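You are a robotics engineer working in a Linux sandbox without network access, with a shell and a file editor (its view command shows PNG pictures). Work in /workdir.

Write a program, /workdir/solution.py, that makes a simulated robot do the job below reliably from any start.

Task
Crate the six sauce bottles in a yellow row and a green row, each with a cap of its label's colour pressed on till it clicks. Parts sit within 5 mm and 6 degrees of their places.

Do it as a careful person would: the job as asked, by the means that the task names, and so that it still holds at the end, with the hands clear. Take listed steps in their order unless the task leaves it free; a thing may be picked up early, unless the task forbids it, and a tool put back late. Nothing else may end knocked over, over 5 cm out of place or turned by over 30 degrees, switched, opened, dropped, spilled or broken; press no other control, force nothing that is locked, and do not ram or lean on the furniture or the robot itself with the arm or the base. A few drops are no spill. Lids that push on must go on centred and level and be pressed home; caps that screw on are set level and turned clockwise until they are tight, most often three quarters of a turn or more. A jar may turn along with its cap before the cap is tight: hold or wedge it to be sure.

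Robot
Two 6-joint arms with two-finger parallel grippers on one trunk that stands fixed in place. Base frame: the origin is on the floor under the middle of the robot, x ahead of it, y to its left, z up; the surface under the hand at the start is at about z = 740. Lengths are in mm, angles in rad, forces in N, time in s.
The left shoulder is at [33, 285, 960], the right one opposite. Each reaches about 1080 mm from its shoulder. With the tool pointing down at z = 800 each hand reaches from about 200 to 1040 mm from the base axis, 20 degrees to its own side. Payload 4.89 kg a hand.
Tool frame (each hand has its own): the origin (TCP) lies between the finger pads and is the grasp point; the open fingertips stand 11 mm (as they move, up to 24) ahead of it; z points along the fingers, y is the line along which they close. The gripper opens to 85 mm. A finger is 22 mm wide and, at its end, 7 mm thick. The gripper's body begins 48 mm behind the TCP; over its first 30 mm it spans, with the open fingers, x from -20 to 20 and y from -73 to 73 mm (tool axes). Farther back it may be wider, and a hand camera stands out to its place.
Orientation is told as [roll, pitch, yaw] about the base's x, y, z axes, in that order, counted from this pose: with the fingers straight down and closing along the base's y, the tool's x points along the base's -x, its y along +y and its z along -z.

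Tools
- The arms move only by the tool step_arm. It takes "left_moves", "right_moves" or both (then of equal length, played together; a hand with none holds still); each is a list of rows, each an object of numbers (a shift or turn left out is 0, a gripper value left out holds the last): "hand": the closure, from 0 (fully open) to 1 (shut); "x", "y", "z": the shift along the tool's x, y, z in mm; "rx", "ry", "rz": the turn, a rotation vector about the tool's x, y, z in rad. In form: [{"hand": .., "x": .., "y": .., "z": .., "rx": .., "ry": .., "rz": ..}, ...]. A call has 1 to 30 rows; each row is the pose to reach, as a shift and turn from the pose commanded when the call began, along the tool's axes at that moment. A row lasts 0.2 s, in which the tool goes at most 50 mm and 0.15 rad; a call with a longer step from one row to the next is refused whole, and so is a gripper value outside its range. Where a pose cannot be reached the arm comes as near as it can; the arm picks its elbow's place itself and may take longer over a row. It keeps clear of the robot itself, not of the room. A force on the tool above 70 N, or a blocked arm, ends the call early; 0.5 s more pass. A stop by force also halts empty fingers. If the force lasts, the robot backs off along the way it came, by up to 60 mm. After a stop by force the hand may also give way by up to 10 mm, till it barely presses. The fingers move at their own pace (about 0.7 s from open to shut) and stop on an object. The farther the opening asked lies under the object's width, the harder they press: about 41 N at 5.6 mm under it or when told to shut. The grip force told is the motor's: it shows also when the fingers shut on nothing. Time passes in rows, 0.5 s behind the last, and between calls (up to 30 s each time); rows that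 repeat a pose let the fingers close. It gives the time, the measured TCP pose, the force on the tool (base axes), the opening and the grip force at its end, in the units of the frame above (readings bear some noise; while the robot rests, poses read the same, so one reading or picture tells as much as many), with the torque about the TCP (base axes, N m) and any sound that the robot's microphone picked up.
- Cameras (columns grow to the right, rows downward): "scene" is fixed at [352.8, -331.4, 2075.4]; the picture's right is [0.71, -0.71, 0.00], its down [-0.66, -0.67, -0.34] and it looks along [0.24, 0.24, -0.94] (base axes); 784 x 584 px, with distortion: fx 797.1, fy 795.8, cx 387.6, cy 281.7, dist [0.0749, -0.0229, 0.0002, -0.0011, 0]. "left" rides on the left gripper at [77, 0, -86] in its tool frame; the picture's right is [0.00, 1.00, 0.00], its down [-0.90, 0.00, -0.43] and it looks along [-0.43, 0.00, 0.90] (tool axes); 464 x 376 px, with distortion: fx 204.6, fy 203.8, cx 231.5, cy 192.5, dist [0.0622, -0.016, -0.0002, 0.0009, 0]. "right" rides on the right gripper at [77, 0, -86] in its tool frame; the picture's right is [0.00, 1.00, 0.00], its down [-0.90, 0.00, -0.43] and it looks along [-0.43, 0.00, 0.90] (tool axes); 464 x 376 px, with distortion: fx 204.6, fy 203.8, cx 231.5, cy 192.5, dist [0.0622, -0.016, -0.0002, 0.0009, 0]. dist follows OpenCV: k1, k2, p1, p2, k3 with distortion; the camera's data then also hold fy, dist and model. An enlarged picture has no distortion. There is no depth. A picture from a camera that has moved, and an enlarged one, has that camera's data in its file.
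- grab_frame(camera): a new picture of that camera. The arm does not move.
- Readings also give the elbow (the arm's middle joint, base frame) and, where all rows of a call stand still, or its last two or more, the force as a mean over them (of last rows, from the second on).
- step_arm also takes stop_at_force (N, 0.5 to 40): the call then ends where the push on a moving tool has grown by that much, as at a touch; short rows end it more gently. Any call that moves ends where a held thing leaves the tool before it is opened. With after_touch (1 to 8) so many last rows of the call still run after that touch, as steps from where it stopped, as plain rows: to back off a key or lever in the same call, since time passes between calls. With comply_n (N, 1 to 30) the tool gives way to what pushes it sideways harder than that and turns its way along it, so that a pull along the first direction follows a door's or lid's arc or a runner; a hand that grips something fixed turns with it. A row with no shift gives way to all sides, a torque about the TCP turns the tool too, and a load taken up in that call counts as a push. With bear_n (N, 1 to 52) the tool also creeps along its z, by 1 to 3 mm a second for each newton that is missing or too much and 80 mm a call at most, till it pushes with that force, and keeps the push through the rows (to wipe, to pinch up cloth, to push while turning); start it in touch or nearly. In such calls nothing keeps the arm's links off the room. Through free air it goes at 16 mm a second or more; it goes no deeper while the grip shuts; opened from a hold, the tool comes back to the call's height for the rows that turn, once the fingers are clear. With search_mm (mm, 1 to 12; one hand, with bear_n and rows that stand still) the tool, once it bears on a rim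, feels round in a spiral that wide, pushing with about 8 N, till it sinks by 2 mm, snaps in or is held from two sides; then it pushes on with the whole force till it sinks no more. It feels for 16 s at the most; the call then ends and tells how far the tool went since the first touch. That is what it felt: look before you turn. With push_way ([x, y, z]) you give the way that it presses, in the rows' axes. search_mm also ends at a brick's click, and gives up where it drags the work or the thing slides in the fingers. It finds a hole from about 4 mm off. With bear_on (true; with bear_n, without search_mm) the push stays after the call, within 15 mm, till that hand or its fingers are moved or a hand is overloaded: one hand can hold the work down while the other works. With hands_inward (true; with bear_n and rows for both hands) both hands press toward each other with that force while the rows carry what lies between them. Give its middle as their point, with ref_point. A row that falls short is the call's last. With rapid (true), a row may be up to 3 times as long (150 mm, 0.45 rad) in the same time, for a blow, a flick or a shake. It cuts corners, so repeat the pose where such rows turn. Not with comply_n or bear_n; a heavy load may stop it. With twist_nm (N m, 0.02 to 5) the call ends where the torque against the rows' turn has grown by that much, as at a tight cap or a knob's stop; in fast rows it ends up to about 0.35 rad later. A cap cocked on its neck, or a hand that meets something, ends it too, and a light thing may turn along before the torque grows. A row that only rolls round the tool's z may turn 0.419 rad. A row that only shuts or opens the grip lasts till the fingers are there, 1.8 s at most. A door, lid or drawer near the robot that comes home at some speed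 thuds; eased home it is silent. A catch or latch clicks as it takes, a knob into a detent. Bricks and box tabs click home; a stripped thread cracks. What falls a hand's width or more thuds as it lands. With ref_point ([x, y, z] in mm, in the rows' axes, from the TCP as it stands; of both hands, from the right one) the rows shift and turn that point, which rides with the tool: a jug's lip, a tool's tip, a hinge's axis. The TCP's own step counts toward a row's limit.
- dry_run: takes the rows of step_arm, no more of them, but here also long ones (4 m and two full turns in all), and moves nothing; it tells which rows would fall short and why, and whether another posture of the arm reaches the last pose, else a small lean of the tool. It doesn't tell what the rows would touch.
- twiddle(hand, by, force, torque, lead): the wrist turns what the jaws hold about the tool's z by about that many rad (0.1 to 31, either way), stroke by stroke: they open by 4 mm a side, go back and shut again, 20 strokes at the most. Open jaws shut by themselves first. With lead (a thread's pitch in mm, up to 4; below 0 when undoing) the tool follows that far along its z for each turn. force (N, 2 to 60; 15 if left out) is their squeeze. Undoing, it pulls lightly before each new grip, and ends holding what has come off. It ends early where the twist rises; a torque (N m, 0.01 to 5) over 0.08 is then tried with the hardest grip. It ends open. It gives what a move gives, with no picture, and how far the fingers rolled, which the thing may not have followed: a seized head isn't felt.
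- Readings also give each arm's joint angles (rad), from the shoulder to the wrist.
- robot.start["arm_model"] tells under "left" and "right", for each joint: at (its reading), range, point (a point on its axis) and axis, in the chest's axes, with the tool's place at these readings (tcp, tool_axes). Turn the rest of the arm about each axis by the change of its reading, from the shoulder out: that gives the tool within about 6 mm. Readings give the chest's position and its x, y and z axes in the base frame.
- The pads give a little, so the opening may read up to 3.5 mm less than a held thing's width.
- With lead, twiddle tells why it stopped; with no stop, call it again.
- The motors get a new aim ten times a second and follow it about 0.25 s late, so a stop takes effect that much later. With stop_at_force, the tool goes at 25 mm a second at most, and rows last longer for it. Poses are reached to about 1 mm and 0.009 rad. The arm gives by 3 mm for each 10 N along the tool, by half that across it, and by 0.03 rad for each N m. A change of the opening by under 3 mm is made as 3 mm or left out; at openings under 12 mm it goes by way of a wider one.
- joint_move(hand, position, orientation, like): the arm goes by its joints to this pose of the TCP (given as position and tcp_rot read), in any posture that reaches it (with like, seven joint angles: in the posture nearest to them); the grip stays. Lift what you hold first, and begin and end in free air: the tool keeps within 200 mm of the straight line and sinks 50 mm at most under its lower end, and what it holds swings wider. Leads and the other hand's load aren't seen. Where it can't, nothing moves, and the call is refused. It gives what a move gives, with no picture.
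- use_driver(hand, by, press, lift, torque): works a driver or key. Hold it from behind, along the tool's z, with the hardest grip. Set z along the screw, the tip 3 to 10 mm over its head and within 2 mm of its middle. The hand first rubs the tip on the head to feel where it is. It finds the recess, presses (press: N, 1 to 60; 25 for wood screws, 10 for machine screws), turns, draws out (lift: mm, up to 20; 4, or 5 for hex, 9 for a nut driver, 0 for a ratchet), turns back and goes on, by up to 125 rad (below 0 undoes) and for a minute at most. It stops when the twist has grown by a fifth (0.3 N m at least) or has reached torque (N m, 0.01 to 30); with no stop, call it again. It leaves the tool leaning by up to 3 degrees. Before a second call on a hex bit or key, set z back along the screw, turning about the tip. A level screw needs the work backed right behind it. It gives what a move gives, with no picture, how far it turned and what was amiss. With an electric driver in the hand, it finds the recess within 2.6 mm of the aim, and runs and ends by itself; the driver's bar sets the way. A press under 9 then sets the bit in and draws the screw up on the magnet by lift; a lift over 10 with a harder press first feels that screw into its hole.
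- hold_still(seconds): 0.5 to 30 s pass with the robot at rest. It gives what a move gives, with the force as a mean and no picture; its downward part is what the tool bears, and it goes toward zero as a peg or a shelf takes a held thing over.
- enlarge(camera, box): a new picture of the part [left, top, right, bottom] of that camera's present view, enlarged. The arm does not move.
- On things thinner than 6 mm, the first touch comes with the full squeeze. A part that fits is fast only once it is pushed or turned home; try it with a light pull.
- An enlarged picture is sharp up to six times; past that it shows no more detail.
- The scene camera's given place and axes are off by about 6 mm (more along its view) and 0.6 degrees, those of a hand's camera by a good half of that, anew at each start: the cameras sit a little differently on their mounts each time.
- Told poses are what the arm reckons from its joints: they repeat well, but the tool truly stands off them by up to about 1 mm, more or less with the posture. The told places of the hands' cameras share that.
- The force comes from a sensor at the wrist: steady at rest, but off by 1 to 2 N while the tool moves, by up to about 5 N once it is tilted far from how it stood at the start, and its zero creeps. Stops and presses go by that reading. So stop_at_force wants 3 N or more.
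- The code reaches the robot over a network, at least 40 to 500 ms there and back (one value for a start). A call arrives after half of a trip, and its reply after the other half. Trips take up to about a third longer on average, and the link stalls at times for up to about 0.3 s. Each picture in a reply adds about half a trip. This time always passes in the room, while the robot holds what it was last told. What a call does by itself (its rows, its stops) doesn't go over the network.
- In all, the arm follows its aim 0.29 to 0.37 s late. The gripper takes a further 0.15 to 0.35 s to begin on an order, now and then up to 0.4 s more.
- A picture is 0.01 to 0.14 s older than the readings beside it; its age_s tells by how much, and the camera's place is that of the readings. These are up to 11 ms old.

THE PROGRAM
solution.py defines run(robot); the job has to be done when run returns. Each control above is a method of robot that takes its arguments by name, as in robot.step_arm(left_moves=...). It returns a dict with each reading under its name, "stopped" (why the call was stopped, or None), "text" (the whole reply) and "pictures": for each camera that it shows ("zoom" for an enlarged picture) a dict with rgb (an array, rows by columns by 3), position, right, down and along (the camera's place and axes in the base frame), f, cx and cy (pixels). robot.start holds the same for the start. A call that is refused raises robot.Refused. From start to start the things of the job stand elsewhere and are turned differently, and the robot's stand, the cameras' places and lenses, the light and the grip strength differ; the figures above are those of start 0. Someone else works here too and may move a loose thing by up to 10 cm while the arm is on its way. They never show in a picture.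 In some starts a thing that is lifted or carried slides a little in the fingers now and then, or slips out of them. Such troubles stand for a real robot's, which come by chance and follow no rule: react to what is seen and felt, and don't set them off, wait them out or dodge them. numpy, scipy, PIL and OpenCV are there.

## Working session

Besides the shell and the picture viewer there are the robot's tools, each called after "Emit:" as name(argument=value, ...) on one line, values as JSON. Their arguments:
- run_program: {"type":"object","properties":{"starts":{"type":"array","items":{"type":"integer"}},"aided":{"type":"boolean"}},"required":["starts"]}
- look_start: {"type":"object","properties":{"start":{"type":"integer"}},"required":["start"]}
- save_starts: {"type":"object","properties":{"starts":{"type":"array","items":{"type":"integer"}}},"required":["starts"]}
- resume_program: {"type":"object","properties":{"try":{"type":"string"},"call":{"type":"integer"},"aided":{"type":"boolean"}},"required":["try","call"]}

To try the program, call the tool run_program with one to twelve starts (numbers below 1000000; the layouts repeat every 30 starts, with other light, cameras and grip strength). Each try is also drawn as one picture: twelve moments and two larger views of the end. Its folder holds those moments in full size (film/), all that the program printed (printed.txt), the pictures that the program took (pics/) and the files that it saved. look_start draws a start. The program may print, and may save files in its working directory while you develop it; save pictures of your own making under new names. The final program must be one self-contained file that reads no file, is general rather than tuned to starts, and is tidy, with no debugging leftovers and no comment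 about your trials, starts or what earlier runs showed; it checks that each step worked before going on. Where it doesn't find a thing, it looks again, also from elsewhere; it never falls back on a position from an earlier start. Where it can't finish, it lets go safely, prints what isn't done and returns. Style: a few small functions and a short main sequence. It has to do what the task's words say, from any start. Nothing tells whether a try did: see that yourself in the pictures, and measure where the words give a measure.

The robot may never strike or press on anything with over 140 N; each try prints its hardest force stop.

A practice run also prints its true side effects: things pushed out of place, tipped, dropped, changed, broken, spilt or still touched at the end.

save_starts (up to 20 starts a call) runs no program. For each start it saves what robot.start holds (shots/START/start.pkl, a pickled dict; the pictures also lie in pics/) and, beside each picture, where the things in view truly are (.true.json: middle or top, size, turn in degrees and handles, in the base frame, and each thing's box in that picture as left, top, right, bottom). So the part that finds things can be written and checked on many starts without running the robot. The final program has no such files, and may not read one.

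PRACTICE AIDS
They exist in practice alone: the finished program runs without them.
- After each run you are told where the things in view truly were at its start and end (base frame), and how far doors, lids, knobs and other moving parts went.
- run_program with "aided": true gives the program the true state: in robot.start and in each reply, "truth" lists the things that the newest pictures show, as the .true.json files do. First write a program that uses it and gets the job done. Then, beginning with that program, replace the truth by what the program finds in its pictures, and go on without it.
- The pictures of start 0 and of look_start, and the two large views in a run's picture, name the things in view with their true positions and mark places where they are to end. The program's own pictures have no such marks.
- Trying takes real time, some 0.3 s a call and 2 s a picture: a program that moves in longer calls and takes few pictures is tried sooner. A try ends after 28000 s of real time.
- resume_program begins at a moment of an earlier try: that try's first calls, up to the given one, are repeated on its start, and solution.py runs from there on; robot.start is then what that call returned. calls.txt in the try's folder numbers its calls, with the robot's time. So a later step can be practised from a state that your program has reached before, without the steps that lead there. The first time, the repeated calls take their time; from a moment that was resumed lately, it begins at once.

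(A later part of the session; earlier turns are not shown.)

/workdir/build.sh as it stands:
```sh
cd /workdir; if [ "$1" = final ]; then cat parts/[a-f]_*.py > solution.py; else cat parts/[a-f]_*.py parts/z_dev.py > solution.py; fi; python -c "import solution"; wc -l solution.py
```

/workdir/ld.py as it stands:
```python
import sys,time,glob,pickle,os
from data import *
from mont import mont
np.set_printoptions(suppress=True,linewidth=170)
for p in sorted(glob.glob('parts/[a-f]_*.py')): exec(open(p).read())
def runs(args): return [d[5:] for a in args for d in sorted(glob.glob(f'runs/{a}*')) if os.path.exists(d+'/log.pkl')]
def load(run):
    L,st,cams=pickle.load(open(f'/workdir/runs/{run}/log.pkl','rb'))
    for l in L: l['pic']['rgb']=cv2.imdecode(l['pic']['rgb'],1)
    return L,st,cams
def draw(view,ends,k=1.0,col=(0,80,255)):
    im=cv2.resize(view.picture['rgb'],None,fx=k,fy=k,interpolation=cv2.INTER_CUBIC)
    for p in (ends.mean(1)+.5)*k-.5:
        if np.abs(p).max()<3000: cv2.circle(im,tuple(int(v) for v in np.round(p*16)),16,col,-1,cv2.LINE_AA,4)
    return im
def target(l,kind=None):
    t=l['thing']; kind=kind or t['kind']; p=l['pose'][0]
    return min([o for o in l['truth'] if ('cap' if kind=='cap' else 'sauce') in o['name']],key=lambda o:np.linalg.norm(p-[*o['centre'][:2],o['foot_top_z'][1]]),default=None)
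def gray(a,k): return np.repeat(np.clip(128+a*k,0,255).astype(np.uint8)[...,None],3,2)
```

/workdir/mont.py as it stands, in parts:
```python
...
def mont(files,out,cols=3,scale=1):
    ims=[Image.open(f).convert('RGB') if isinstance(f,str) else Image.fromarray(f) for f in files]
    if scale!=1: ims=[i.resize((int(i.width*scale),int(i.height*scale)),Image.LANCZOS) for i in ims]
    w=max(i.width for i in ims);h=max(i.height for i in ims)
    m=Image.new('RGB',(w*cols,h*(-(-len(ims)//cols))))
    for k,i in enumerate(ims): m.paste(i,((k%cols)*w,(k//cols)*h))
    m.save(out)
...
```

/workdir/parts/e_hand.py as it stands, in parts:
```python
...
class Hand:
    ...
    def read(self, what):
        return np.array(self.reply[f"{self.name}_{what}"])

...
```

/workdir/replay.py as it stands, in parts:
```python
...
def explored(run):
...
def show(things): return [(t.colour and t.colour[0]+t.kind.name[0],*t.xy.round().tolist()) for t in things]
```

```bash
cd /workdir; python rep.py 019; sed -n 14,42p runs/019_start110/printed.txt | cut -c1-190
```

```text
019_start109 table 0.02/65.6 held 0.62/2.1 neck 0.86/1.6 cap 0.80/1.0 slide -0 tilt 2.8 n6 rate 0.33 rate 0.92 flet 0.39 merit 35 snaps p30,p30,p30,p30,p30,p30 p50:0
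      Setback with a green cap: it has moved.
019_start110 table 0.81/1.5 held 0.49/2.2 neck 0.85/0.9 cap 0.71/1.6 slide -1 tilt 1.4 n6 rate 0.42 rate 0.91 flet 0.48 merit 36 snaps p30,p30,p30,p30,p30,p30 p50:0
019_start20 table 0.78/1.6 held 0.49/2.3 neck 0.77/1.7 cap 0.85/1.0 slide 0 tilt 2.2 n6 rate 0.42 rate 0.90 flet 0.47 merit 36 snaps p30,p30,p30,p30,p30,p30 p50:0
019_start26 table 0.76/2.0 held 0.67/2.0 neck 0.94/1.3 cap 0.72/1.7 slide -1 tilt 1.4 n6 rate 0.37 rate 0.85 flet 0.32 merit 37 snaps p30,p30,p30,p30,p30,p30 p50:0
019_start50 table 0.78/1.2 held 0.54/1.8 neck 0.77/1.2 cap 0.85/1.1 slide -0 tilt 2.0 n6 rate 0.37 rate 0.89 flet 0.48 merit 36 snaps p30,p30,p30,p30,p30,p30 p50:0
019_start80 table 0.81/1.4 held 0.54/1.5 neck 0.72/1.3 cap 0.84/1.0 slide 0 tilt 1.1 n6 rate 0.38 rate 0.90 flet 0.47 merit 36 snaps p30,p30,p30,p30,p30,p30 p50:0
   find_leaflet 0.48 [912.   -57.    -0.05] [([717.0, 23.0, 781.0], -86.0)]
   find_supplies (Counter(), [('yb', 655.0, -350.0), ('gb', 655.0, 318.0), ('yb', 757.0, 206.0), ('gb', 649.0, -216.0), ('gb', 747.0, -228.0), ('yb', 519.0, 312.0), ('gc', 657.0, 202.0), ('y
   choose_plan PLAN yellow cap [837.  42.] -> [423. 132. 740.] left merit 37 lean 0.00 yaws -0.19 -0.67
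    park r 57.5 [ 401.1 -400.4 1151.3] [-0.002  0.004  0.005] F [ 0.2  0.  -0.2] o 85.1 0.0   
    pick l 62.5 [836.6  42.9 998.3] [-0.002  0.005 -0.19 ] F [-0.3  0.1  0. ] o 85.1 0.0   
    pick l 64.0 [836.6  42.8 998.1] [-0.002  0.005 -0.19 ] F [-0.3  0.2  0. ] o 50.6 0.0   
   locate #24 0.86 [837.   43.9 740. ] true [837.0, 43.0, 748.0] [740.0, 756.0] tilt 0 err [-0.   0.9]
   locate HOLLOW #24 0.14 [835.2  42.9 740. ] true [837.0, 43.0, 748.0] [740.0, 756.0] tilt 0 err [-1.8 -0.1]
    pick l 66.5 [837.8  44.3 812.1] [-0.002  0.005 -0.19 ] F [-0.2  0.2  0.1] o 50.6 0.1   
   locate #25 0.90 [837.2  43.5 740. ] true [837.0, 43.0, 748.0] [740.0, 756.0] tilt 0 err [0.2 0.5]
    close_on l 69.4 [837.2  43.5 765.3] [-0.002  0.005 -0.19 ] F [0.  0.3 0.2] o 50.6 0.1   
    close_on l 71.0 [837.2  43.5 765.5] [-0.002  0.005 -0.19 ] F [0.  0.2 0.4] o 35.5 39.3   
    carry l 72.1 [837.8  43.2 795.3] [-0.002  0.005 -0.19 ] F [-0.1  0.  -1. ] o 35.5 40.1   
    carry l 74.5 [ 836.9   43.3 1000.3] [-0.002  0.005 -0.19 ] F [ 0.3  0.1 -1. ] o 35.5 39.6   
    carry l 78.9 [422.8 131.7 998.6] [ 0.004  0.004 -0.669] F [ 0.  -0.6 -0.3] o 35.5 39.7   
    lay_aside l 81.3 [423.8 131.4 793.6] [ 0.005 -0.003 -0.668] F [0. 0. 0.] o 35.5 39.5   
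    set_down l 83.5 [424.1 130.7 765.6] [ 0.005 -0.003 -0.668] F [0.4 0.2 0. ] o 35.5 40.0  stopped in row 4 (left hand): the force on the tool changed by as much as was asked; the commanded
    let_go l 85.0 [423.3 131.3 765.6] [ 0.005 -0.003 -0.668] F [ 0.5  0.  -0.1] o 50.6 0.0   
    let_go l 86.2 [423.7 130.9 815.6] [ 0.005 -0.005 -0.668] F [ 0.4  0.6 -0.6] o 50.6 0.0   
   locate #26 0.96 [423.7 131.6 740. ] true [423.0, 131.0, 748.0] [740.0, 756.0] tilt 0 err [0.7 0.6]
    transfer l 88.6 [ 423.9  130.8 1000.3] [ 0.005 -0.003 -0.668] F [ 0.6  0.1 -1.1] o 50.6 0.1   
   choose_plan PLAN green bottle [ 747. -228.] -> [754.4 -39.8 748. ] right merit 42 lean 0.00 yaws 0.27 0.50
    park l 92.4 [ 401.2  400.4 1149.2] [-0.002  0.005 -0.005] F [ 0.4  0.  -0.3] o 50.6 0.0   
    pick r 96.4 [ 747.8 -228.6  999.9] [0.    0.002 0.275] F [-0.7 -0.2 -0.2] o 85.1 0.1   
    pick r 97.9 [ 747.7 -228.3  999.7] [0.    0.002 0.275] F [-0.7 -0.4  0.1] o 50.6 0.1   
   locate #27 0.83 [ 748.  -227.4  740. ] true [748.0, -228.0, 830.0] [740.0, 920.0] tilt 0 err [-0.   0.6]
    pick r 99.4 [ 748.  -227.5  967.8] [0.    0.002 0.275] F [-0.1  0.1 -0.5] o 50.6 0.0   
   locate #28 0.81 [ 748.  -227.5  740. ] true [748.0, -228.0, 830.0] [740.0, 920.0] tilt 0 err [0.  0.5]
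    close_on r 102.3 [ 748.1 -227.6  921.6] [0.    0.002 0.275] F [-0.5  0.4 -0.3] o 50.6 0.0   
```

View /workdir/runs/019_start110/film.png

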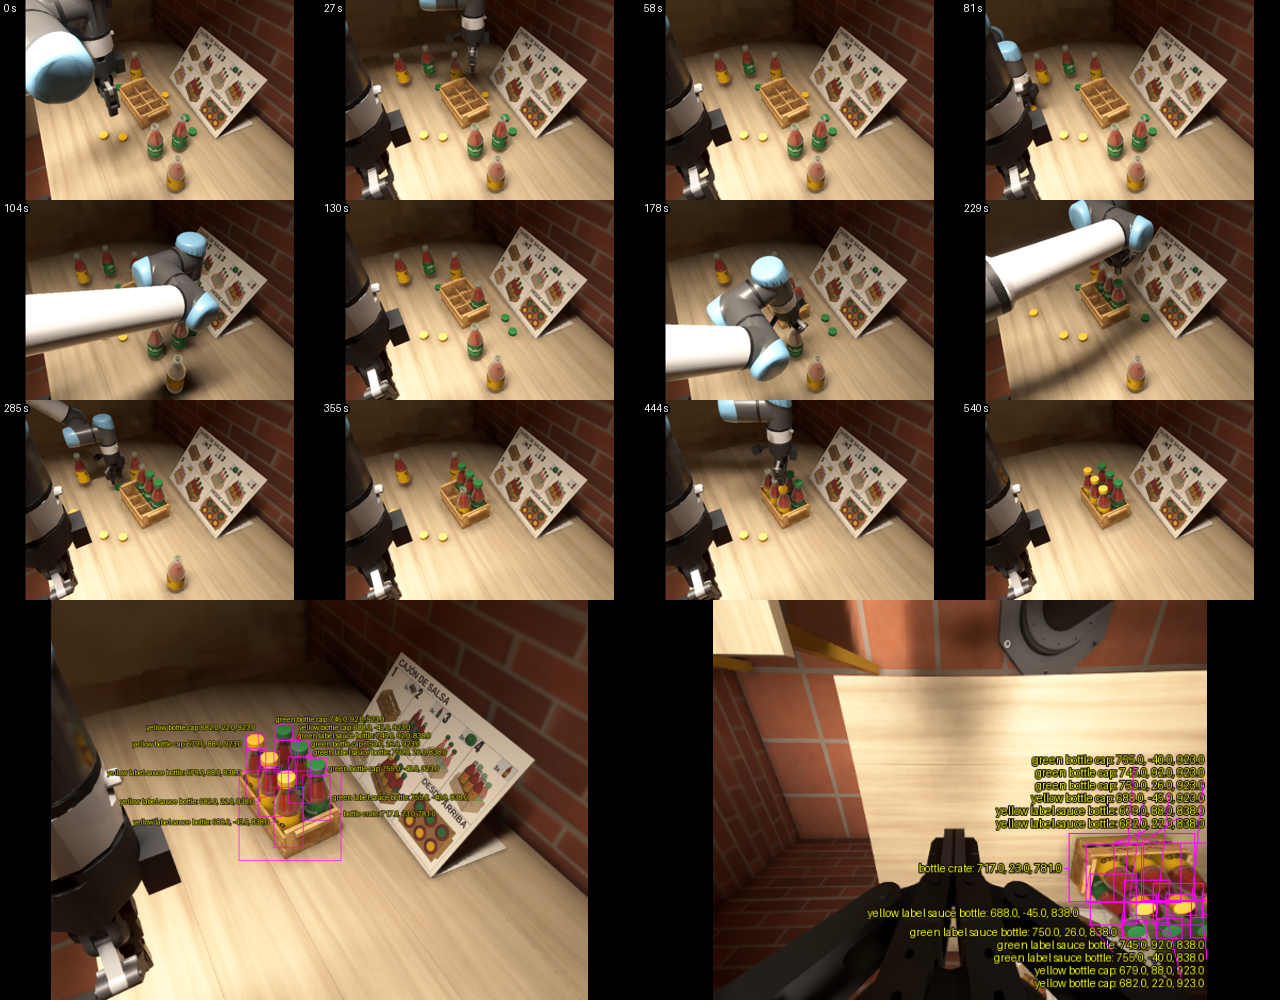

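```bash
cd /workdir; sh build.sh final; awk 'length > 120 {print FILENAME": "FNR": "length}' solution.py; grep -c "truth\|pickle" solution.py
```

```text
974 solution.py
0
```

Emit:
run_program(starts=[112,113,114,115,116,117,118,119,120,121,122,123])

```text
start 112: the program ran to its end; ended at 533 s after 297 calls; force stops 0; side effects: none; picture: runs/020_start112/film.png
truly, at the start (base frame, mm): bottle crate middle [594.0, 24.0, 781.0], turned 5.0 degrees; yellow label sauce bottle middle [576.0, 202.0, 830.0], turned -37.0 degrees; yellow label sauce bottle middle [598.0, -131.0, 830.0], turned -71.0 degrees; yellow label sauce bottle middle [672.0, 260.0, 830.0], turned -173.0 degrees; green label sauce bottle middle [833.0, -219.0, 830.0], turned 16.0 degrees; green label sauce bottle middle [760.0, 395.0, 830.0], turned 178.0 degrees; green label sauce bottle middle [600.0, -311.0, 830.0], turned 72.0 degrees; yellow bottle cap middle [466.0, 221.0, 748.0], turned -50.0 degrees; yellow bottle cap middle [687.0, -119.0, 748.0], turned -60.0 degrees; yellow bottle cap middle [533.0, 323.0, 748.0], turned -14.0 degrees; green bottle cap middle [362.0, 46.0, 748.0], turned -170.0 degrees; green bottle cap middle [410.0, 347.0, 748.0], turned -82.0 degrees; green bottle cap middle [748.0, -237.0, 748.0], turned -66.0 degrees; leaflet middle [875.0, 111.0, 873.0], turned -88.0 degrees
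truly, at the end (base frame, mm): bottle crate middle [594.0, 24.0, 781.0], turned 5.0 degrees; yellow label sauce bottle middle [590.0, 58.0, 838.0], turned -49.0 degrees; yellow label sauce bottle middle [524.0, 51.0, 838.0], turned -64.0 degrees; yellow label sauce bottle middle [656.0, 65.0, 838.0], turned 155.0 degrees; green label sauce bottle middle [529.0, -16.0, 838.0], turned 41.0 degrees; green label sauce bottle middle [662.0, -2.0, 838.0], turned 146.0 degrees; green label sauce bottle middle [596.0, -10.0, 838.0], turned 100.0 degrees; yellow bottle cap middle [590.0, 58.0, 923.0], turned -58.0 degrees; yellow bottle cap middle [524.0, 51.0, 923.0], turned -57.0 degrees; yellow bottle cap middle [656.0, 65.0, 923.0], turned -49.0 degrees; green bottle cap middle [529.0, -16.0, 923.0], turned -147.0 degrees; green bottle cap middle [662.0, -2.0, 923.0], turned -106.0 degrees; green bottle cap middle [596.0, -10.0, 923.0], turned -43.0 degrees

start 113: the program ran to its end; ended at 611 s after 329 calls; force stops 0; side effects: none; picture: runs/020_start113/film.png
truly, at the start (base frame, mm): bottle crate middle [691.0, -8.0, 781.0], turned -92.0 degrees; yellow label sauce bottle middle [587.0, 253.0, 830.0], turned -91.0 degrees; yellow label sauce bottle middle [798.0, -193.0, 830.0], turned 81.0 degrees; yellow label sauce bottle middle [501.0, 269.0, 830.0], turned 110.0 degrees; green label sauce bottle middle [545.0, -352.0, 830.0], turned -144.0 degrees; green label sauce bottle middle [665.0, 195.0, 830.0], turned 176.0 degrees; green label sauce bottle middle [748.0, -342.0, 830.0], turned 9.0 degrees; yellow bottle cap middle [628.0, 383.0, 748.0], turned 123.0 degrees; yellow bottle cap middle [492.0, 130.0, 748.0],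 turned 16.0 degrees; yellow bottle cap middle [546.0, -26.0, 748.0], turned 97.0 degrees; green bottle cap middle [583.0, 46.0, 748.0], turned -85.0 degrees; green bottle cap middle [460.0, -112.0, 748.0], turned 129.0 degrees; green bottle cap middle [480.0, -223.0, 748.0], turned -42.0 degrees
truly, at the end (base frame, mm): bottle crate middle [691.0, -8.0, 781.0], turned -92.0 degrees; yellow label sauce bottle middle [659.0, -7.0, 838.0], turned -124.0 degrees; yellow label sauce bottle middle [656.0, -73.0, 838.0], turned 108.0 degrees; yellow label sauce bottle middle [659.0, 59.0, 838.0], turned 99.0 degrees; green label sauce bottle middle [727.0, 56.0, 838.0], turned -117.0 degrees; green label sauce bottle middle [722.0, -74.0, 838.0], turned 130.0 degrees; green label sauce bottle middle [724.0, -10.0, 838.0], turned 63.0 degrees; yellow bottle cap middle [659.0, 59.0, 923.0], turned 81.0 degrees; yellow bottle cap middle [659.0, -7.0, 923.0], turned -1.0 degrees; yellow bottle cap middle [656.0, -73.0, 923.0], turned 129.0 degrees; green bottle cap middle [722.0, -74.0, 923.0], turned -131.0 degrees; green bottle cap middle [724.0, -10.0, 923.0], turned 138.0 degrees; green bottle cap middle [727.0, 56.0, 923.0], turned -16.0 degrees
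Setback with a yellow cap: it has moved.

start 114: the program ran to its end; ended at 509 s after 326 calls; force stops 0; side effects: none; picture: runs/020_start114/film.png
truly, at the start (base frame, mm): bottle crate middle [630.0, -50.0, 781.0], turned -90.0 degrees; yellow label sauce bottle middle [496.0, 148.0, 830.0], turned 90.0 degrees; yellow label sauce bottle middle [533.0, -443.0, 830.0], turned 11.0 degrees; yellow label sauce bottle middle [664.0, 249.0, 830.0], turned 176.0 degrees; green label sauce bottle middle [562.0, -261.0, 830.0], turned 12.0 degrees; green label sauce bottle middle [746.0, -70.0, 830.0], turned 86.0 degrees; green label sauce bottle middle [718.0, -229.0, 830.0], turned 170.0 degrees; yellow bottle cap middle [653.0, 342.0, 748.0], turned 143.0 degrees; yellow bottle cap middle [508.0, -187.0, 748.0], turned -121.0 degrees; yellow bottle cap middle [516.0, -111.0, 748.0], turned -163.0 degrees; green bottle cap middle [643.0, 126.0, 748.0], turned -66.0 degrees; green bottle cap middle [522.0, 236.0, 748.0], turned -177.0 degrees; green bottle cap middle [471.0, 4.0, 748.0], turned 157.0 degrees; leaflet middle [898.0, -42.0, 873.0], turned -92.0 degrees
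truly, at the end (base frame, mm): bottle crate middle [630.0, -50.0, 781.0], turned -90.0 degrees; yellow label sauce bottle middle [596.0, 17.0, 838.0], turned 85.0 degrees; yellow label sauce bottle middle [596.0, -116.0, 838.0], turned 43.0 degrees; yellow label sauce bottle middle [597.0, -48.0, 838.0], turned 150.0 degrees; green label sauce bottle middle [663.0, -116.0, 838.0], turned 21.0 degrees; green label sauce bottle middle [662.0, 15.0, 838.0], turned 109.0 degrees; green label sauce bottle middle [663.0, -51.0, 838.0], turned -160.0 degrees; yellow bottle cap middle [596.0, -116.0, 923.0], turned 106.0 degrees; yellow bottle cap middle [597.0, -48.0, 923.0], turned -100.0 degrees; yellow bottle cap middle [596.0, 17.0, 923.0], turned -128.0 degrees; green bottle cap middle [662.0, 15.0, 923.0], turned -123.0 degrees; green bottle cap middle [663.0, -116.0, 923.0], turned -168.0 degrees; green bottle cap middle [663.0, -51.0, 923.0], turned 150.0 degrees
Setback with a green cap: it has moved.

start 115: the program ran to its end; ended at 527 s after 300 calls; force stops 0; side effects: none; picture: runs/020_start115/film.png
truly, at the start (base frame, mm): bottle crate middle [697.0, 21.0, 781.0], turned 9.0 degrees; yellow label sauce bottle middle [426.0, 9.0, 830.0], turned 17.0 degrees; yellow label sauce bottle middle [644.0, -226.0, 830.0], turned -102.0 degrees; yellow label sauce bottle middle [717.0, 178.0, 830.0], turned -66.0 degrees; green label sauce bottle middle [527.0, -274.0, 830.0], turned -3.0 degrees; green label sauce bottle middle [744.0, 280.0, 830.0], turned 91.0 degrees; green label sauce bottle middle [733.0, -145.0, 830.0], turned 129.0 degrees; yellow bottle cap middle [493.0, -126.0, 748.0], turned 106.0 degrees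; yellow bottle cap middle [466.0, 186.0, 748.0], turned 149.0 degrees; yellow bottle cap middle [559.0, -161.0, 748.0], turned -53.0 degrees; green bottle cap middle [558.0, 209.0, 748.0], turned -112.0 degrees; green bottle cap middle [427.0, -149.0, 748.0], turned -11.0 degrees; green bottle cap middle [807.0, -159.0, 748.0], turned 176.0 degrees
truly, at the end (base frame, mm): bottle crate middle [697.0, 21.0, 781.0], turned 9.0 degrees; yellow label sauce bottle middle [627.0, 44.0, 838.0], turned 32.0 degrees; yellow label sauce bottle middle [692.0, 54.0, 838.0], turned -68.0 degrees; yellow label sauce bottle middle [755.0, 65.0, 838.0], turned -88.0 degrees; green label sauce bottle middle [702.0, -12.0, 838.0], turned 13.0 degrees; green label sauce bottle middle [768.0, -1.0, 838.0], turned 70.0 degrees; green label sauce bottle middle [637.0, -23.0, 838.0], turned 141.0 degrees; yellow bottle cap middle [692.0, 54.0, 923.0], turned 123.0 degrees; yellow bottle cap middle [627.0, 44.0, 923.0], turned 146.0 degrees; yellow bottle cap middle [755.0, 65.0, 923.0], turned -30.0 degrees; green bottle cap middle [768.0, -1.0, 923.0], turned -109.0 degrees; green bottle cap middle [637.0, -23.0, 923.0], turned -13.0 degrees; green bottle cap middle [702.0, -12.0, 923.0], turned -171.0 degrees

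start 116: the program ran to its end; ended at 623 s after 382 calls; force stops 0; side effects: none; picture: runs/020_start116/film.png
truly, at the start (base frame, mm): bottle crate middle [630.0, -50.0, 781.0], turned -90.0 degrees; yellow label sauce bottle middle [621.0, 329.0, 830.0], turned -67.0 degrees; yellow label sauce bottle middle [548.0, -246.0, 830.0], turned -64.0 degrees; yellow label sauce bottle middle [717.0, 237.0, 830.0], turned -26.0 degrees; green label sauce bottle middle [802.0, -338.0, 830.0], turned 30.0 degrees; green label sauce bottle middle [764.0, 99.0, 830.0], turned -100.0 degrees; green label sauce bottle middle [758.0, -83.0, 830.0], turned 145.0 degrees; yellow bottle cap middle [598.0, 182.0, 748.0], turned -86.0 degrees; yellow bottle cap middle [585.0, 110.0, 748.0], turned -157.0 degrees; yellow bottle cap middle [476.0, 161.0, 748.0], turned -89.0 degrees; green bottle cap middle [472.0, -96.0, 748.0], turned 21.0 degrees; green bottle cap middle [445.0, -167.0, 748.0], turned -66.0 degrees; green bottle cap middle [347.0, -43.0, 748.0], turned 5.0 degrees; leaflet middle [915.0, -70.0, 873.0], turned -91.0 degrees
truly, at the end (base frame, mm): bottle crate middle [630.0, -50.0, 781.0], turned -90.0 degrees; yellow label sauce bottle middle [597.0, 17.0, 838.0], turned -94.0 degrees; yellow label sauce bottle middle [596.0, -117.0, 838.0], turned -38.0 degrees; yellow label sauce bottle middle [597.0, -49.0, 838.0], turned -52.0 degrees; green label sauce bottle middle [663.0, 16.0, 838.0], turned 60.0 degrees; green label sauce bottle middle [664.0, -49.0, 838.0], turned -128.0 degrees; green label sauce bottle middle [663.0, -116.0, 838.0], turned 176.0 degrees; yellow bottle cap middle [597.0, -49.0, 923.0], turned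 -74.0 degrees; yellow bottle cap middle [596.0, -117.0, 923.0], turned -122.0 degrees; yellow bottle cap middle [597.0, 17.0, 923.0], turned -87.0 degrees; green bottle cap middle [664.0, -49.0, 923.0], turned 29.0 degrees; green bottle cap middle [663.0, 16.0, 923.0], turned -49.0 degrees; green bottle cap middle [663.0, -116.0, 923.0], turned -8.0 degrees
Setback with a green cap: the right hand did not get where it was sent.
Setback with a yellow cap: it has moved.

start 117: the program ran to its end; ended at 517 s after 298 calls; force stops 0; side effects: none; picture: runs/020_start117/film.png
truly, at the start (base frame, mm): bottle crate middle [653.0, 56.0, 781.0], turned 156.0 degrees; yellow label sauce bottle middle [382.0, 214.0, 830.0], turned 43.0 degrees; yellow label sauce bottle middle [762.0, -304.0, 830.0], turned 148.0 degrees; yellow label sauce bottle middle [585.0, 276.0, 830.0], turned -41.0 degrees; green label sauce bottle middle [533.0, -177.0, 830.0], turned -76.0 degrees; green label sauce bottle middle [438.0, 333.0, 830.0], turned -172.0 degrees; green label sauce bottle middle [387.0, -121.0, 830.0], turned -137.0 degrees; yellow bottle cap middle [632.0, 420.0, 748.0], turned -44.0 degrees; yellow bottle cap middle [395.0, 72.0, 748.0], turned -100.0 degrees; yellow bottle cap middle [651.0, -129.0, 748.0], turned -66.0 degrees; green bottle cap middle [479.0, -44.0, 748.0], turned -12.0 degrees; green bottle cap middle [478.0, -286.0, 748.0], turned 81.0 degrees; green bottle cap middle [759.0, -104.0, 748.0], turned 139.0 degrees
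truly, at the end (base frame, mm): bottle crate middle [653.0, 56.0, 781.0], turned 156.0 degrees; yellow label sauce bottle middle [578.0, 54.0, 838.0], turned 10.0 degrees; yellow label sauce bottle middle [700.0, -2.0, 838.0], turned 172.0 degrees; yellow label sauce bottle middle [639.0, 26.0, 838.0], turned -90.0 degrees; green label sauce bottle middle [665.0, 86.0, 838.0], turned -93.0 degrees; green label sauce bottle middle [727.0, 60.0, 838.0], turned 168.0 degrees; green label sauce bottle middle [606.0, 113.0, 838.0], turned -163.0 degrees; yellow bottle cap middle [700.0, -2.0, 923.0], turned -108.0 degrees; yellow bottle cap middle [578.0, 54.0, 923.0], turned -119.0 degrees; yellow bottle cap middle [639.0, 26.0, 923.0], turned -69.0 degrees; green bottle cap middle [665.0, 86.0, 923.0], turned 16.0 degrees; green bottle cap middle [727.0, 60.0, 923.0], turned 84.0 degrees; green bottle cap middle [606.0, 113.0, 923.0], turned 174.0 degrees

start 118: the program ran to its end; ended at 493 s after 299 calls; force stops 0; side effects: none; picture: runs/020_start118/film.png
truly, at the start (base frame, mm): bottle crate middle [613.0, -25.0, 781.0], turned 121.0 degrees; yellow label sauce bottle middle [546.0, 318.0, 830.0], turned 51.0 degrees; yellow label sauce bottle middle [684.0, -296.0, 830.0], turned 27.0 degrees; yellow label sauce bottle middle [764.0, 214.0, 830.0], turned -176.0 degrees; green label sauce bottle middle [575.0, -207.0, 830.0], turned -92.0 degrees; green label sauce bottle middle [736.0, 328.0, 830.0], turned 3.0 degrees; green label sauce bottle middle [370.0, -152.0, 830.0], turned 133.0 degrees; yellow bottle cap middle [442.0, 79.0, 748.0], turned -28.0 degrees; yellow bottle cap middle [392.0, -60.0, 748.0], turned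 150.0 degrees; yellow bottle cap middle [697.0, -207.0, 748.0], turned -139.0 degrees; green bottle cap middle [443.0, 180.0, 748.0], turned 18.0 degrees; green bottle cap middle [602.0, 184.0, 748.0], turned 115.0 degrees; green bottle cap middle [555.0, -342.0, 748.0], turned 1.0 degrees; leaflet middle [871.0, -46.0, 873.0], turned -90.0 degrees
truly, at the end (base frame, mm): bottle crate middle [613.0, -25.0, 781.0], turned 121.0 degrees; yellow label sauce bottle middle [584.0, -40.0, 838.0], turned 52.0 degrees; yellow label sauce bottle middle [618.0, -100.0, 838.0], turned 46.0 degrees; yellow label sauce bottle middle [549.0, 15.0, 838.0], turned -170.0 degrees; green label sauce bottle middle [641.0, -9.0, 838.0], turned -34.0 degrees; green label sauce bottle middle [674.0, -64.0, 838.0], turned -27.0 degrees; green label sauce bottle middle [607.0, 49.0, 838.0], turned 178.0 degrees; yellow bottle cap middle [618.0, -100.0, 923.0], turned 1.0 degrees; yellow bottle cap middle [584.0, -40.0, 923.0], turned -166.0 degrees; yellow bottle cap middle [549.0, 15.0, 923.0], turned -70.0 degrees; green bottle cap middle [674.0, -64.0, 923.0], turned 11.0 degrees; green bottle cap middle [607.0, 49.0, 923.0], turned 119.0 degrees; green bottle cap middle [641.0, -9.0, 923.0], turned 71.0 degrees

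start 119: the program ran to its end; ended at 585 s after 299 calls; force stops 0; side effects: none; picture: runs/020_start119/film.png
truly, at the start (base frame, mm): bottle crate middle [629.0, -81.0, 781.0], turned -91.0 degrees; yellow label sauce bottle middle [560.0, 153.0, 830.0], turned -33.0 degrees; yellow label sauce bottle middle [586.0, -380.0, 830.0], turned -33.0 degrees; yellow label sauce bottle middle [755.0, -29.0, 830.0], turned -80.0 degrees; green label sauce bottle middle [708.0, -477.0, 830.0], turned -74.0 degrees; green label sauce bottle middle [734.0, 291.0, 830.0], turned 34.0 degrees; green label sauce bottle middle [634.0, -279.0, 830.0], turned 89.0 degrees; yellow bottle cap middle [663.0, 205.0, 748.0], turned -155.0 degrees; yellow bottle cap middle [416.0, -74.0, 748.0], turned -163.0 degrees; yellow bottle cap middle [428.0, 38.0, 748.0], turned -149.0 degrees; green bottle cap middle [513.0, -159.0, 748.0], turned 136.0 degrees; green bottle cap middle [470.0, 129.0, 748.0], turned 178.0 degrees; green bottle cap middle [470.0, -238.0, 748.0], turned 68.0 degrees
truly, at the end (base frame, mm): bottle crate middle [629.0, -81.0, 781.0], turned -91.0 degrees; yellow label sauce bottle middle [596.0, -80.0, 838.0], turned -48.0 degrees; yellow label sauce bottle middle [596.0, -15.0, 838.0], turned -1.0 degrees; yellow label sauce bottle middle [594.0, -147.0, 838.0], turned -63.0 degrees; green label sauce bottle middle [664.0, -16.0, 838.0], turned -36.0 degrees; green label sauce bottle middle [662.0, -80.0, 838.0], turned -9.0 degrees; green label sauce bottle middle [661.0, -148.0, 838.0], turned 129.0 degrees; yellow bottle cap middle [596.0, -15.0, 923.0], turned -175.0 degrees; yellow bottle cap middle [594.0, -147.0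, 923.0], turned -164.0 degrees; yellow bottle cap middle [596.0, -80.0, 923.0], turned -145.0 degrees; green bottle cap middle [661.0, -148.0, 923.0], turned 176.0 degrees; green bottle cap middle [662.0, -80.0, 923.0], turned 144.0 degrees; green bottle cap middle [664.0, -16.0, 923.0], turned 93.0 degrees

start 120: the program ran to its end; ended at 563 s after 329 calls; force stops 0; side effects: none; picture: runs/020_start120/film.png
truly, at the start (base frame, mm): bottle crate middle [752.0, -21.0, 781.0], turned -14.0 degrees; yellow label sauce bottle middle [760.0, 387.0, 830.0], turned 141.0 degrees; yellow label sauce bottle middle [759.0, -189.0, 830.0], turned -141.0 degrees; yellow label sauce bottle middle [711.0, 187.0, 830.0], turned -3.0 degrees; green label sauce bottle middle [565.0, -335.0, 830.0], turned 119.0 degrees; green label sauce bottle middle [838.0, 198.0, 830.0], turned 84.0 degrees; green label sauce bottle middle [742.0, -315.0, 830.0], turned 179.0 degrees; yellow bottle cap middle [505.0, 109.0, 748.0], turned -52.0 degrees; yellow bottle cap middle [548.0, -180.0, 748.0], turned 2.0 degrees; yellow bottle cap middle [648.0, -206.0, 748.0], turned -5.0 degrees; green bottle cap middle [489.0, 30.0, 748.0], turned -40.0 degrees; green bottle cap middle [577.0, -117.0, 748.0], turned -159.0 degrees; green bottle cap middle [833.0, -293.0, 748.0], turned -153.0 degrees
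truly, at the end (base frame, mm): bottle crate middle [752.0, -21.0, 781.0], turned -14.0 degrees; yellow label sauce bottle middle [744.0, -52.0, 838.0], turned 80.0 degrees; yellow label sauce bottle middle [807.0, -69.0, 838.0], turned -119.0 degrees; yellow label sauce bottle middle [680.0, -36.0, 838.0], turned -35.0 degrees; green label sauce bottle middle [823.0, -5.0, 838.0], turned 138.0 degrees; green label sauce bottle middle [758.0, 12.0, 838.0], turned 70.0 degrees; green label sauce bottle middle [694.0, 26.0, 838.0], turned -170.0 degrees; yellow bottle cap middle [680.0, -36.0, 923.0], turned -70.0 degrees; yellow bottle cap middle [744.0, -52.0, 923.0], turned 4.0 degrees; yellow bottle cap middle [807.0, -69.0, 923.0], turned -2.0 degrees; green bottle cap middle [694.0, 26.0, 923.0], turned -30.0 degrees; green bottle cap middle [758.0, 12.0, 923.0], turned -158.0 degrees; green bottle cap middle [823.0, -5.0, 923.0], turned -133.0 degrees
Setback with a green bottle: it is not in the fingers.

start 121: the program ran to its end; ended at 490 s after 323 calls; force stops 0; side effects: none; picture: runs/020_start121/film.png
truly, at the start (base frame, mm): bottle crate middle [657.0, -94.0, 781.0], turned -90.0 degrees; yellow label sauce bottle middle [736.0, 116.0, 830.0], turned 139.0 degrees; yellow label sauce bottle middle [540.0, -299.0, 830.0], turned -160.0 degrees; yellow label sauce bottle middle [865.0, 235.0, 830.0], turned -58.0 degrees; green label sauce bottle middle [507.0, -199.0, 830.0], turned -45.0 degrees; green label sauce bottle middle [635.0, 101.0, 830.0], turned 86.0 degrees; green label sauce bottle middle [658.0, -324.0, 830.0], turned 19.0 degrees; yellow bottle cap middle [661.0, 240.0, 748.0], turned -95.0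 degrees; yellow bottle cap middle [535.0, -14.0, 748.0], turned 97.0 degrees; yellow bottle cap middle [772.0, -293.0, 748.0], turned 157.0 degrees; green bottle cap middle [445.0, -338.0, 748.0], turned 134.0 degrees; green bottle cap middle [798.0, -139.0, 748.0], turned -22.0 degrees; green bottle cap middle [445.0, -53.0, 748.0], turned -146.0 degrees
truly, at the end (base frame, mm): bottle crate middle [657.0, -94.0, 781.0], turned -90.0 degrees; yellow label sauce bottle middle [624.0, -93.0, 838.0], turned 120.0 degrees; yellow label sauce bottle middle [624.0, -29.0, 838.0], turned -139.0 degrees; yellow label sauce bottle middle [622.0, -158.0, 838.0], turned -92.0 degrees; green label sauce bottle middle [691.0, -95.0, 838.0], turned -14.0 degrees; green label sauce bottle middle [690.0, -160.0, 838.0], turned 97.0 degrees; green label sauce bottle middle [690.0, -28.0, 838.0], turned 42.0 degrees; yellow bottle cap middle [624.0, -93.0, 923.0], turned -126.0 degrees; yellow bottle cap middle [622.0, -158.0, 923.0], turned 63.0 degrees; yellow bottle cap middle [624.0, -29.0, 923.0], turned -162.0 degrees; green bottle cap middle [690.0, -28.0, 923.0], turned 169.0 degrees; green bottle cap middle [690.0, -160.0, 923.0], turned -21.0 degrees; green bottle cap middle [691.0, -95.0, 923.0], turned -133.0 degrees
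Setback with a yellow cap: it has moved.

start 122: the program ran to its end; ended at 517 s after 298 calls; force stops 0; side effects: none; picture: runs/020_start122/film.png
truly, at the start (base frame, mm): bottle crate middle [601.0, 121.0, 781.0], turned -79.0 degrees; yellow label sauce bottle middle [777.0, 372.0, 830.0], turned -31.0 degrees; yellow label sauce bottle middle [759.0, -221.0, 830.0], turned 70.0 degrees; yellow label sauce bottle middle [516.0, 483.0, 830.0], turned -55.0 degrees; green label sauce bottle middle [580.0, -99.0, 830.0], turned -121.0 degrees; green label sauce bottle middle [366.0, 270.0, 830.0], turned -46.0 degrees; green label sauce bottle middle [704.0, -131.0, 830.0], turned -93.0 degrees; yellow bottle cap middle [377.0, 66.0, 748.0], turned -168.0 degrees; yellow bottle cap middle [733.0, 75.0, 748.0], turned -124.0 degrees; yellow bottle cap middle [635.0, 304.0, 748.0], turned 173.0 degrees; green bottle cap middle [474.0, 15.0, 748.0], turned -89.0 degrees; green bottle cap middle [557.0, -188.0, 748.0], turned 29.0 degrees; green bottle cap middle [419.0, -37.0, 748.0], turned -96.0 degrees
truly, at the end (base frame, mm): bottle crate middle [601.0, 121.0, 781.0], turned -79.0 degrees; yellow label sauce bottle middle [568.0, 116.0, 838.0], turned -58.0 degrees; yellow label sauce bottle middle [554.0, 179.0, 838.0], turned 104.0 degrees; yellow label sauce bottle middle [581.0, 50.0, 838.0], turned -82.0 degrees; green label sauce bottle middle [620.0, 192.0, 838.0], turned -131.0 degrees; green label sauce bottle middle [645.0, 62.0, 838.0], turned -51.0 degrees; green label sauce bottle middle [633.0, 127.0, 838.0], turned -39.0 degrees; yellow bottle cap middle [581.0, 50.0, 923.0], turned -153.0 degrees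; yellow bottle cap middle [554.0, 179.0, 923.0], turned -3.0 degrees; yellow bottle cap middle [568.0, 116.0, 923.0], turned -147.0 degrees; green bottle cap middle [620.0, 192.0, 923.0], turned -72.0 degrees; green bottle cap middle [645.0, 62.0, 923.0], turned 73.0 degrees; green bottle cap middle [633.0, 127.0, 923.0], turned -85.0 degrees

start 123: the program ran to its end; ended at 555 s after 297 calls; force stops 0; side effects: none; picture: runs/020_start123/film.png
truly, at the start (base frame, mm): bottle crate middle [637.0, 44.0, 781.0], turned -92.0 degrees; yellow label sauce bottle middle [395.0, 238.0, 830.0], turned -1.0 degrees; yellow label sauce bottle middle [632.0, -320.0, 830.0], turned 21.0 degrees; yellow label sauce bottle middle [740.0, 257.0, 830.0], turned 72.0 degrees; green label sauce bottle middle [353.0, -1.0, 830.0], turned 87.0 degrees; green label sauce bottle middle [692.0, 368.0, 830.0], turned 116.0 degrees; green label sauce bottle middle [761.0, 91.0, 830.0], turned -169.0 degrees; yellow bottle cap middle [554.0, -148.0, 748.0], turned 163.0 degrees; yellow bottle cap middle [753.0, -194.0, 748.0], turned -29.0 degrees; yellow bottle cap middle [775.0, -129.0, 748.0], turned -7.0 degrees; green bottle cap middle [639.0, 250.0, 748.0], turned 99.0 degrees; green bottle cap middle [473.0, 96.0, 748.0], turned -75.0 degrees; green bottle cap middle [492.0, -253.0, 748.0], turned 10.0 degrees; leaflet middle [909.0, 50.0, 873.0], turned -90.0 degrees
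truly, at the end (base frame, mm): bottle crate middle [637.0, 44.0, 781.0], turned -92.0 degrees; yellow label sauce bottle middle [601.0, -21.0, 838.0], turned -26.0 degrees; yellow label sauce bottle middle [604.0, 45.0, 838.0], turned 52.0 degrees; yellow label sauce bottle middle [605.0, 111.0, 838.0], turned 57.0 degrees; green label sauce bottle middle [668.0, -24.0, 838.0], turned 81.0 degrees; green label sauce bottle middle [672.0, 108.0, 838.0], turned 93.0 degrees; green label sauce bottle middle [669.0, 44.0, 838.0], turned 154.0 degrees; yellow bottle cap middle [605.0, 111.0, 923.0], turned 179.0 degrees; yellow bottle cap middle [604.0, 45.0, 923.0], turned -22.0 degrees; yellow bottle cap middle [601.0, -21.0, 923.0], turned 7.0 degrees; green bottle cap middle [669.0, 44.0, 923.0], turned 68.0 degrees; green bottle cap middle [668.0, -24.0, 923.0], turned -88.0 degrees; green bottle cap middle [672.0, 108.0, 923.0], turned 45.0 degrees
```

```bash
cd /workdir; cat > t.py <<'EOF'
exec(open('replay.py').read())
Z,err,sc=explored('020_start116'); print(sc.crate,sc.leaflet,show(sc.loose))
for k,p in enumerate(Z[39:72]): print(39+k,p['file'][-12:-9],p['position'],end=' | ')
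mont([p['rgb'] for p in Z[39:72]],'v/m.png',8,0.3)
EOF
python t.py; sed -n 108,190p runs/020_start116/calls.txt | awk '{printf "%s:%s:%s ", $1,$2,substr($4,1,1)}'; ls runs/020_start116/film; ls runs/020_start116/pics | grep -v zoom | tr '\n' ' '
```

```text
[629.95725172 -49.90459055  -1.57361206] [822.         -66.          -0.02617994] [('gb', 799.0, -338.0), ('gb', 757.0, -84.0), ('gb', 763.0, 100.0), ('yb', 619.0, 328.0), ('yb', 547.0, -246.0), ('yb', 715.0, 238.0), ('yc', 597.0, 182.0), ('gc', 471.0, -96.0), ('yc', 475.0, 160.0), ('gc', 345.0, -44.0), ('gc', 443.0, -166.0), ('yc', 585.0, 112.0)]
39 124 [ 379.  -208.6 1084.3] | 40 126 [ 379.9 -208.4  897. ] | 41 135 [ 614.9  -43.4 1092.7] | 42 140 [ 613.4  -44.9 1077.9] | 43 147 [ 614.8  -43.5 1090.4] | 44 151 [ 411.2 -144.1 1086.2] | 45 153 [ 410.6 -142.9  897. ] | 46 161 [ 609.8 -105.5 1092.9] | 47 166 [ 610.1 -104.6 1077.8] | 48 173 [ 610.3 -104.6 1089.9] | 49 177 [ 299.  -106.3 1086.8] | 50 179 [ 300.2 -103.5  896.7] | 51 189 [ 433.4  310.1 1262.1] | 52 190 [ 433.4  310.  1262. ] | 53 191 [ 433.7 -110.6 1260.1] | 54 192 [ 433.7 -110.6 1260.1] | 55 194 [ 599.6  310.  1247.8] | 56 195 [ 599.6  310.  1247.9] | 57 196 [ 599.4 -109.1 1246.4] | 58 197 [ 599.4 -109.1 1246.4] | 59 200 [ 599.7  109.3 1248. ] | 60 201 [ 599.7  109.4 1248.1] | 61 202 [ 600.5 -309.6 1247.2] | 62 203 [ 600.5 -309.6 1247.2] | 63 205 [ 433.6  109.8 1262.2] | 64 206 [ 433.5  109.9 1262.1] | 65 207 [ 432.9 -309.7 1260.5] | 66 208 [ 432.9 -309.7 1260.5] | 67 213 [ 284.1  264.2 1262.6] | 68 214 [ 284.1  264.2 1262.6] | 69 215 [ 284.2 -155.3 1260.1] | 70 216 [ 284.2 -155.3 1260.2] | 71 218 [ 449.8  264.9 1248.8] | 108:193.2:s 109:193.4:e 110:194.9:s 111:197.8:s 112:199.3:s 113:200.6:s 114:200.8:e 115:203.0:s 116:204.1:s 117:206.7:s 118:208.9:s 119:210.4:s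 120:210.6:e 121:213.8:s 122:215.7:s 123:216.0:e 124:218.4:s 125:218.6:e 126:221.5:s 127:223.6:s 128:224.9:s 129:227.4:s 130:230.1:s 131:231.2:s 132:231.5:e 133:232.9:s 134:235.8:s 135:237.5:s 136:238.8:s 137:239.0:e 138:241.1:s 139:242.2:s 140:244.8:s 141:247.2:s 142:248.6:s 143:248.8:e 144:252.6:s 145:254.3:s 146:254.5:e 147:256.9:s 148:257.1:e 149:260.0:s 150:261.6:s 151:262.9:s 152:265.4:s 153:268.0:s 154:270.1:s 155:273.8:s 156:277.2:s 157:277.4:e 158:277.9:e 159:278.2:e 160:278.6:e 161:281.1:s 162:281.3:e 163:281.6:e 164:282.0:e 165:282.3:e 166:285.2:s 167:285.5:e 168:285.8:e 169:286.1:e 170:286.4:e 171:289.0:s 172:289.3:e 173:289.7:e 174:290.0:e 175:290.4:e 176:294.0:s 177:297.5:s 178:300.6:s 179:300.8:e 180:301.1:e 181:301.5:e 182:301.8:e 183:304.2:s 184:304.4:e 185:304.8:e 186:305.1:e 187:305.5:e 188:308.3:s 189:308.5:e 190:308.8:e 00_0s.png
01_24s.png
02_54s.png
03_98s.png
04_123s.png
05_154s.png
06_193s.png
07_241s.png
08_298s.png
09_418s.png
10_516s.png
11_623s.png
000_left.json 000_left.png 000_right.json 000_right.png 000_scene.json 000_scene.png 
```

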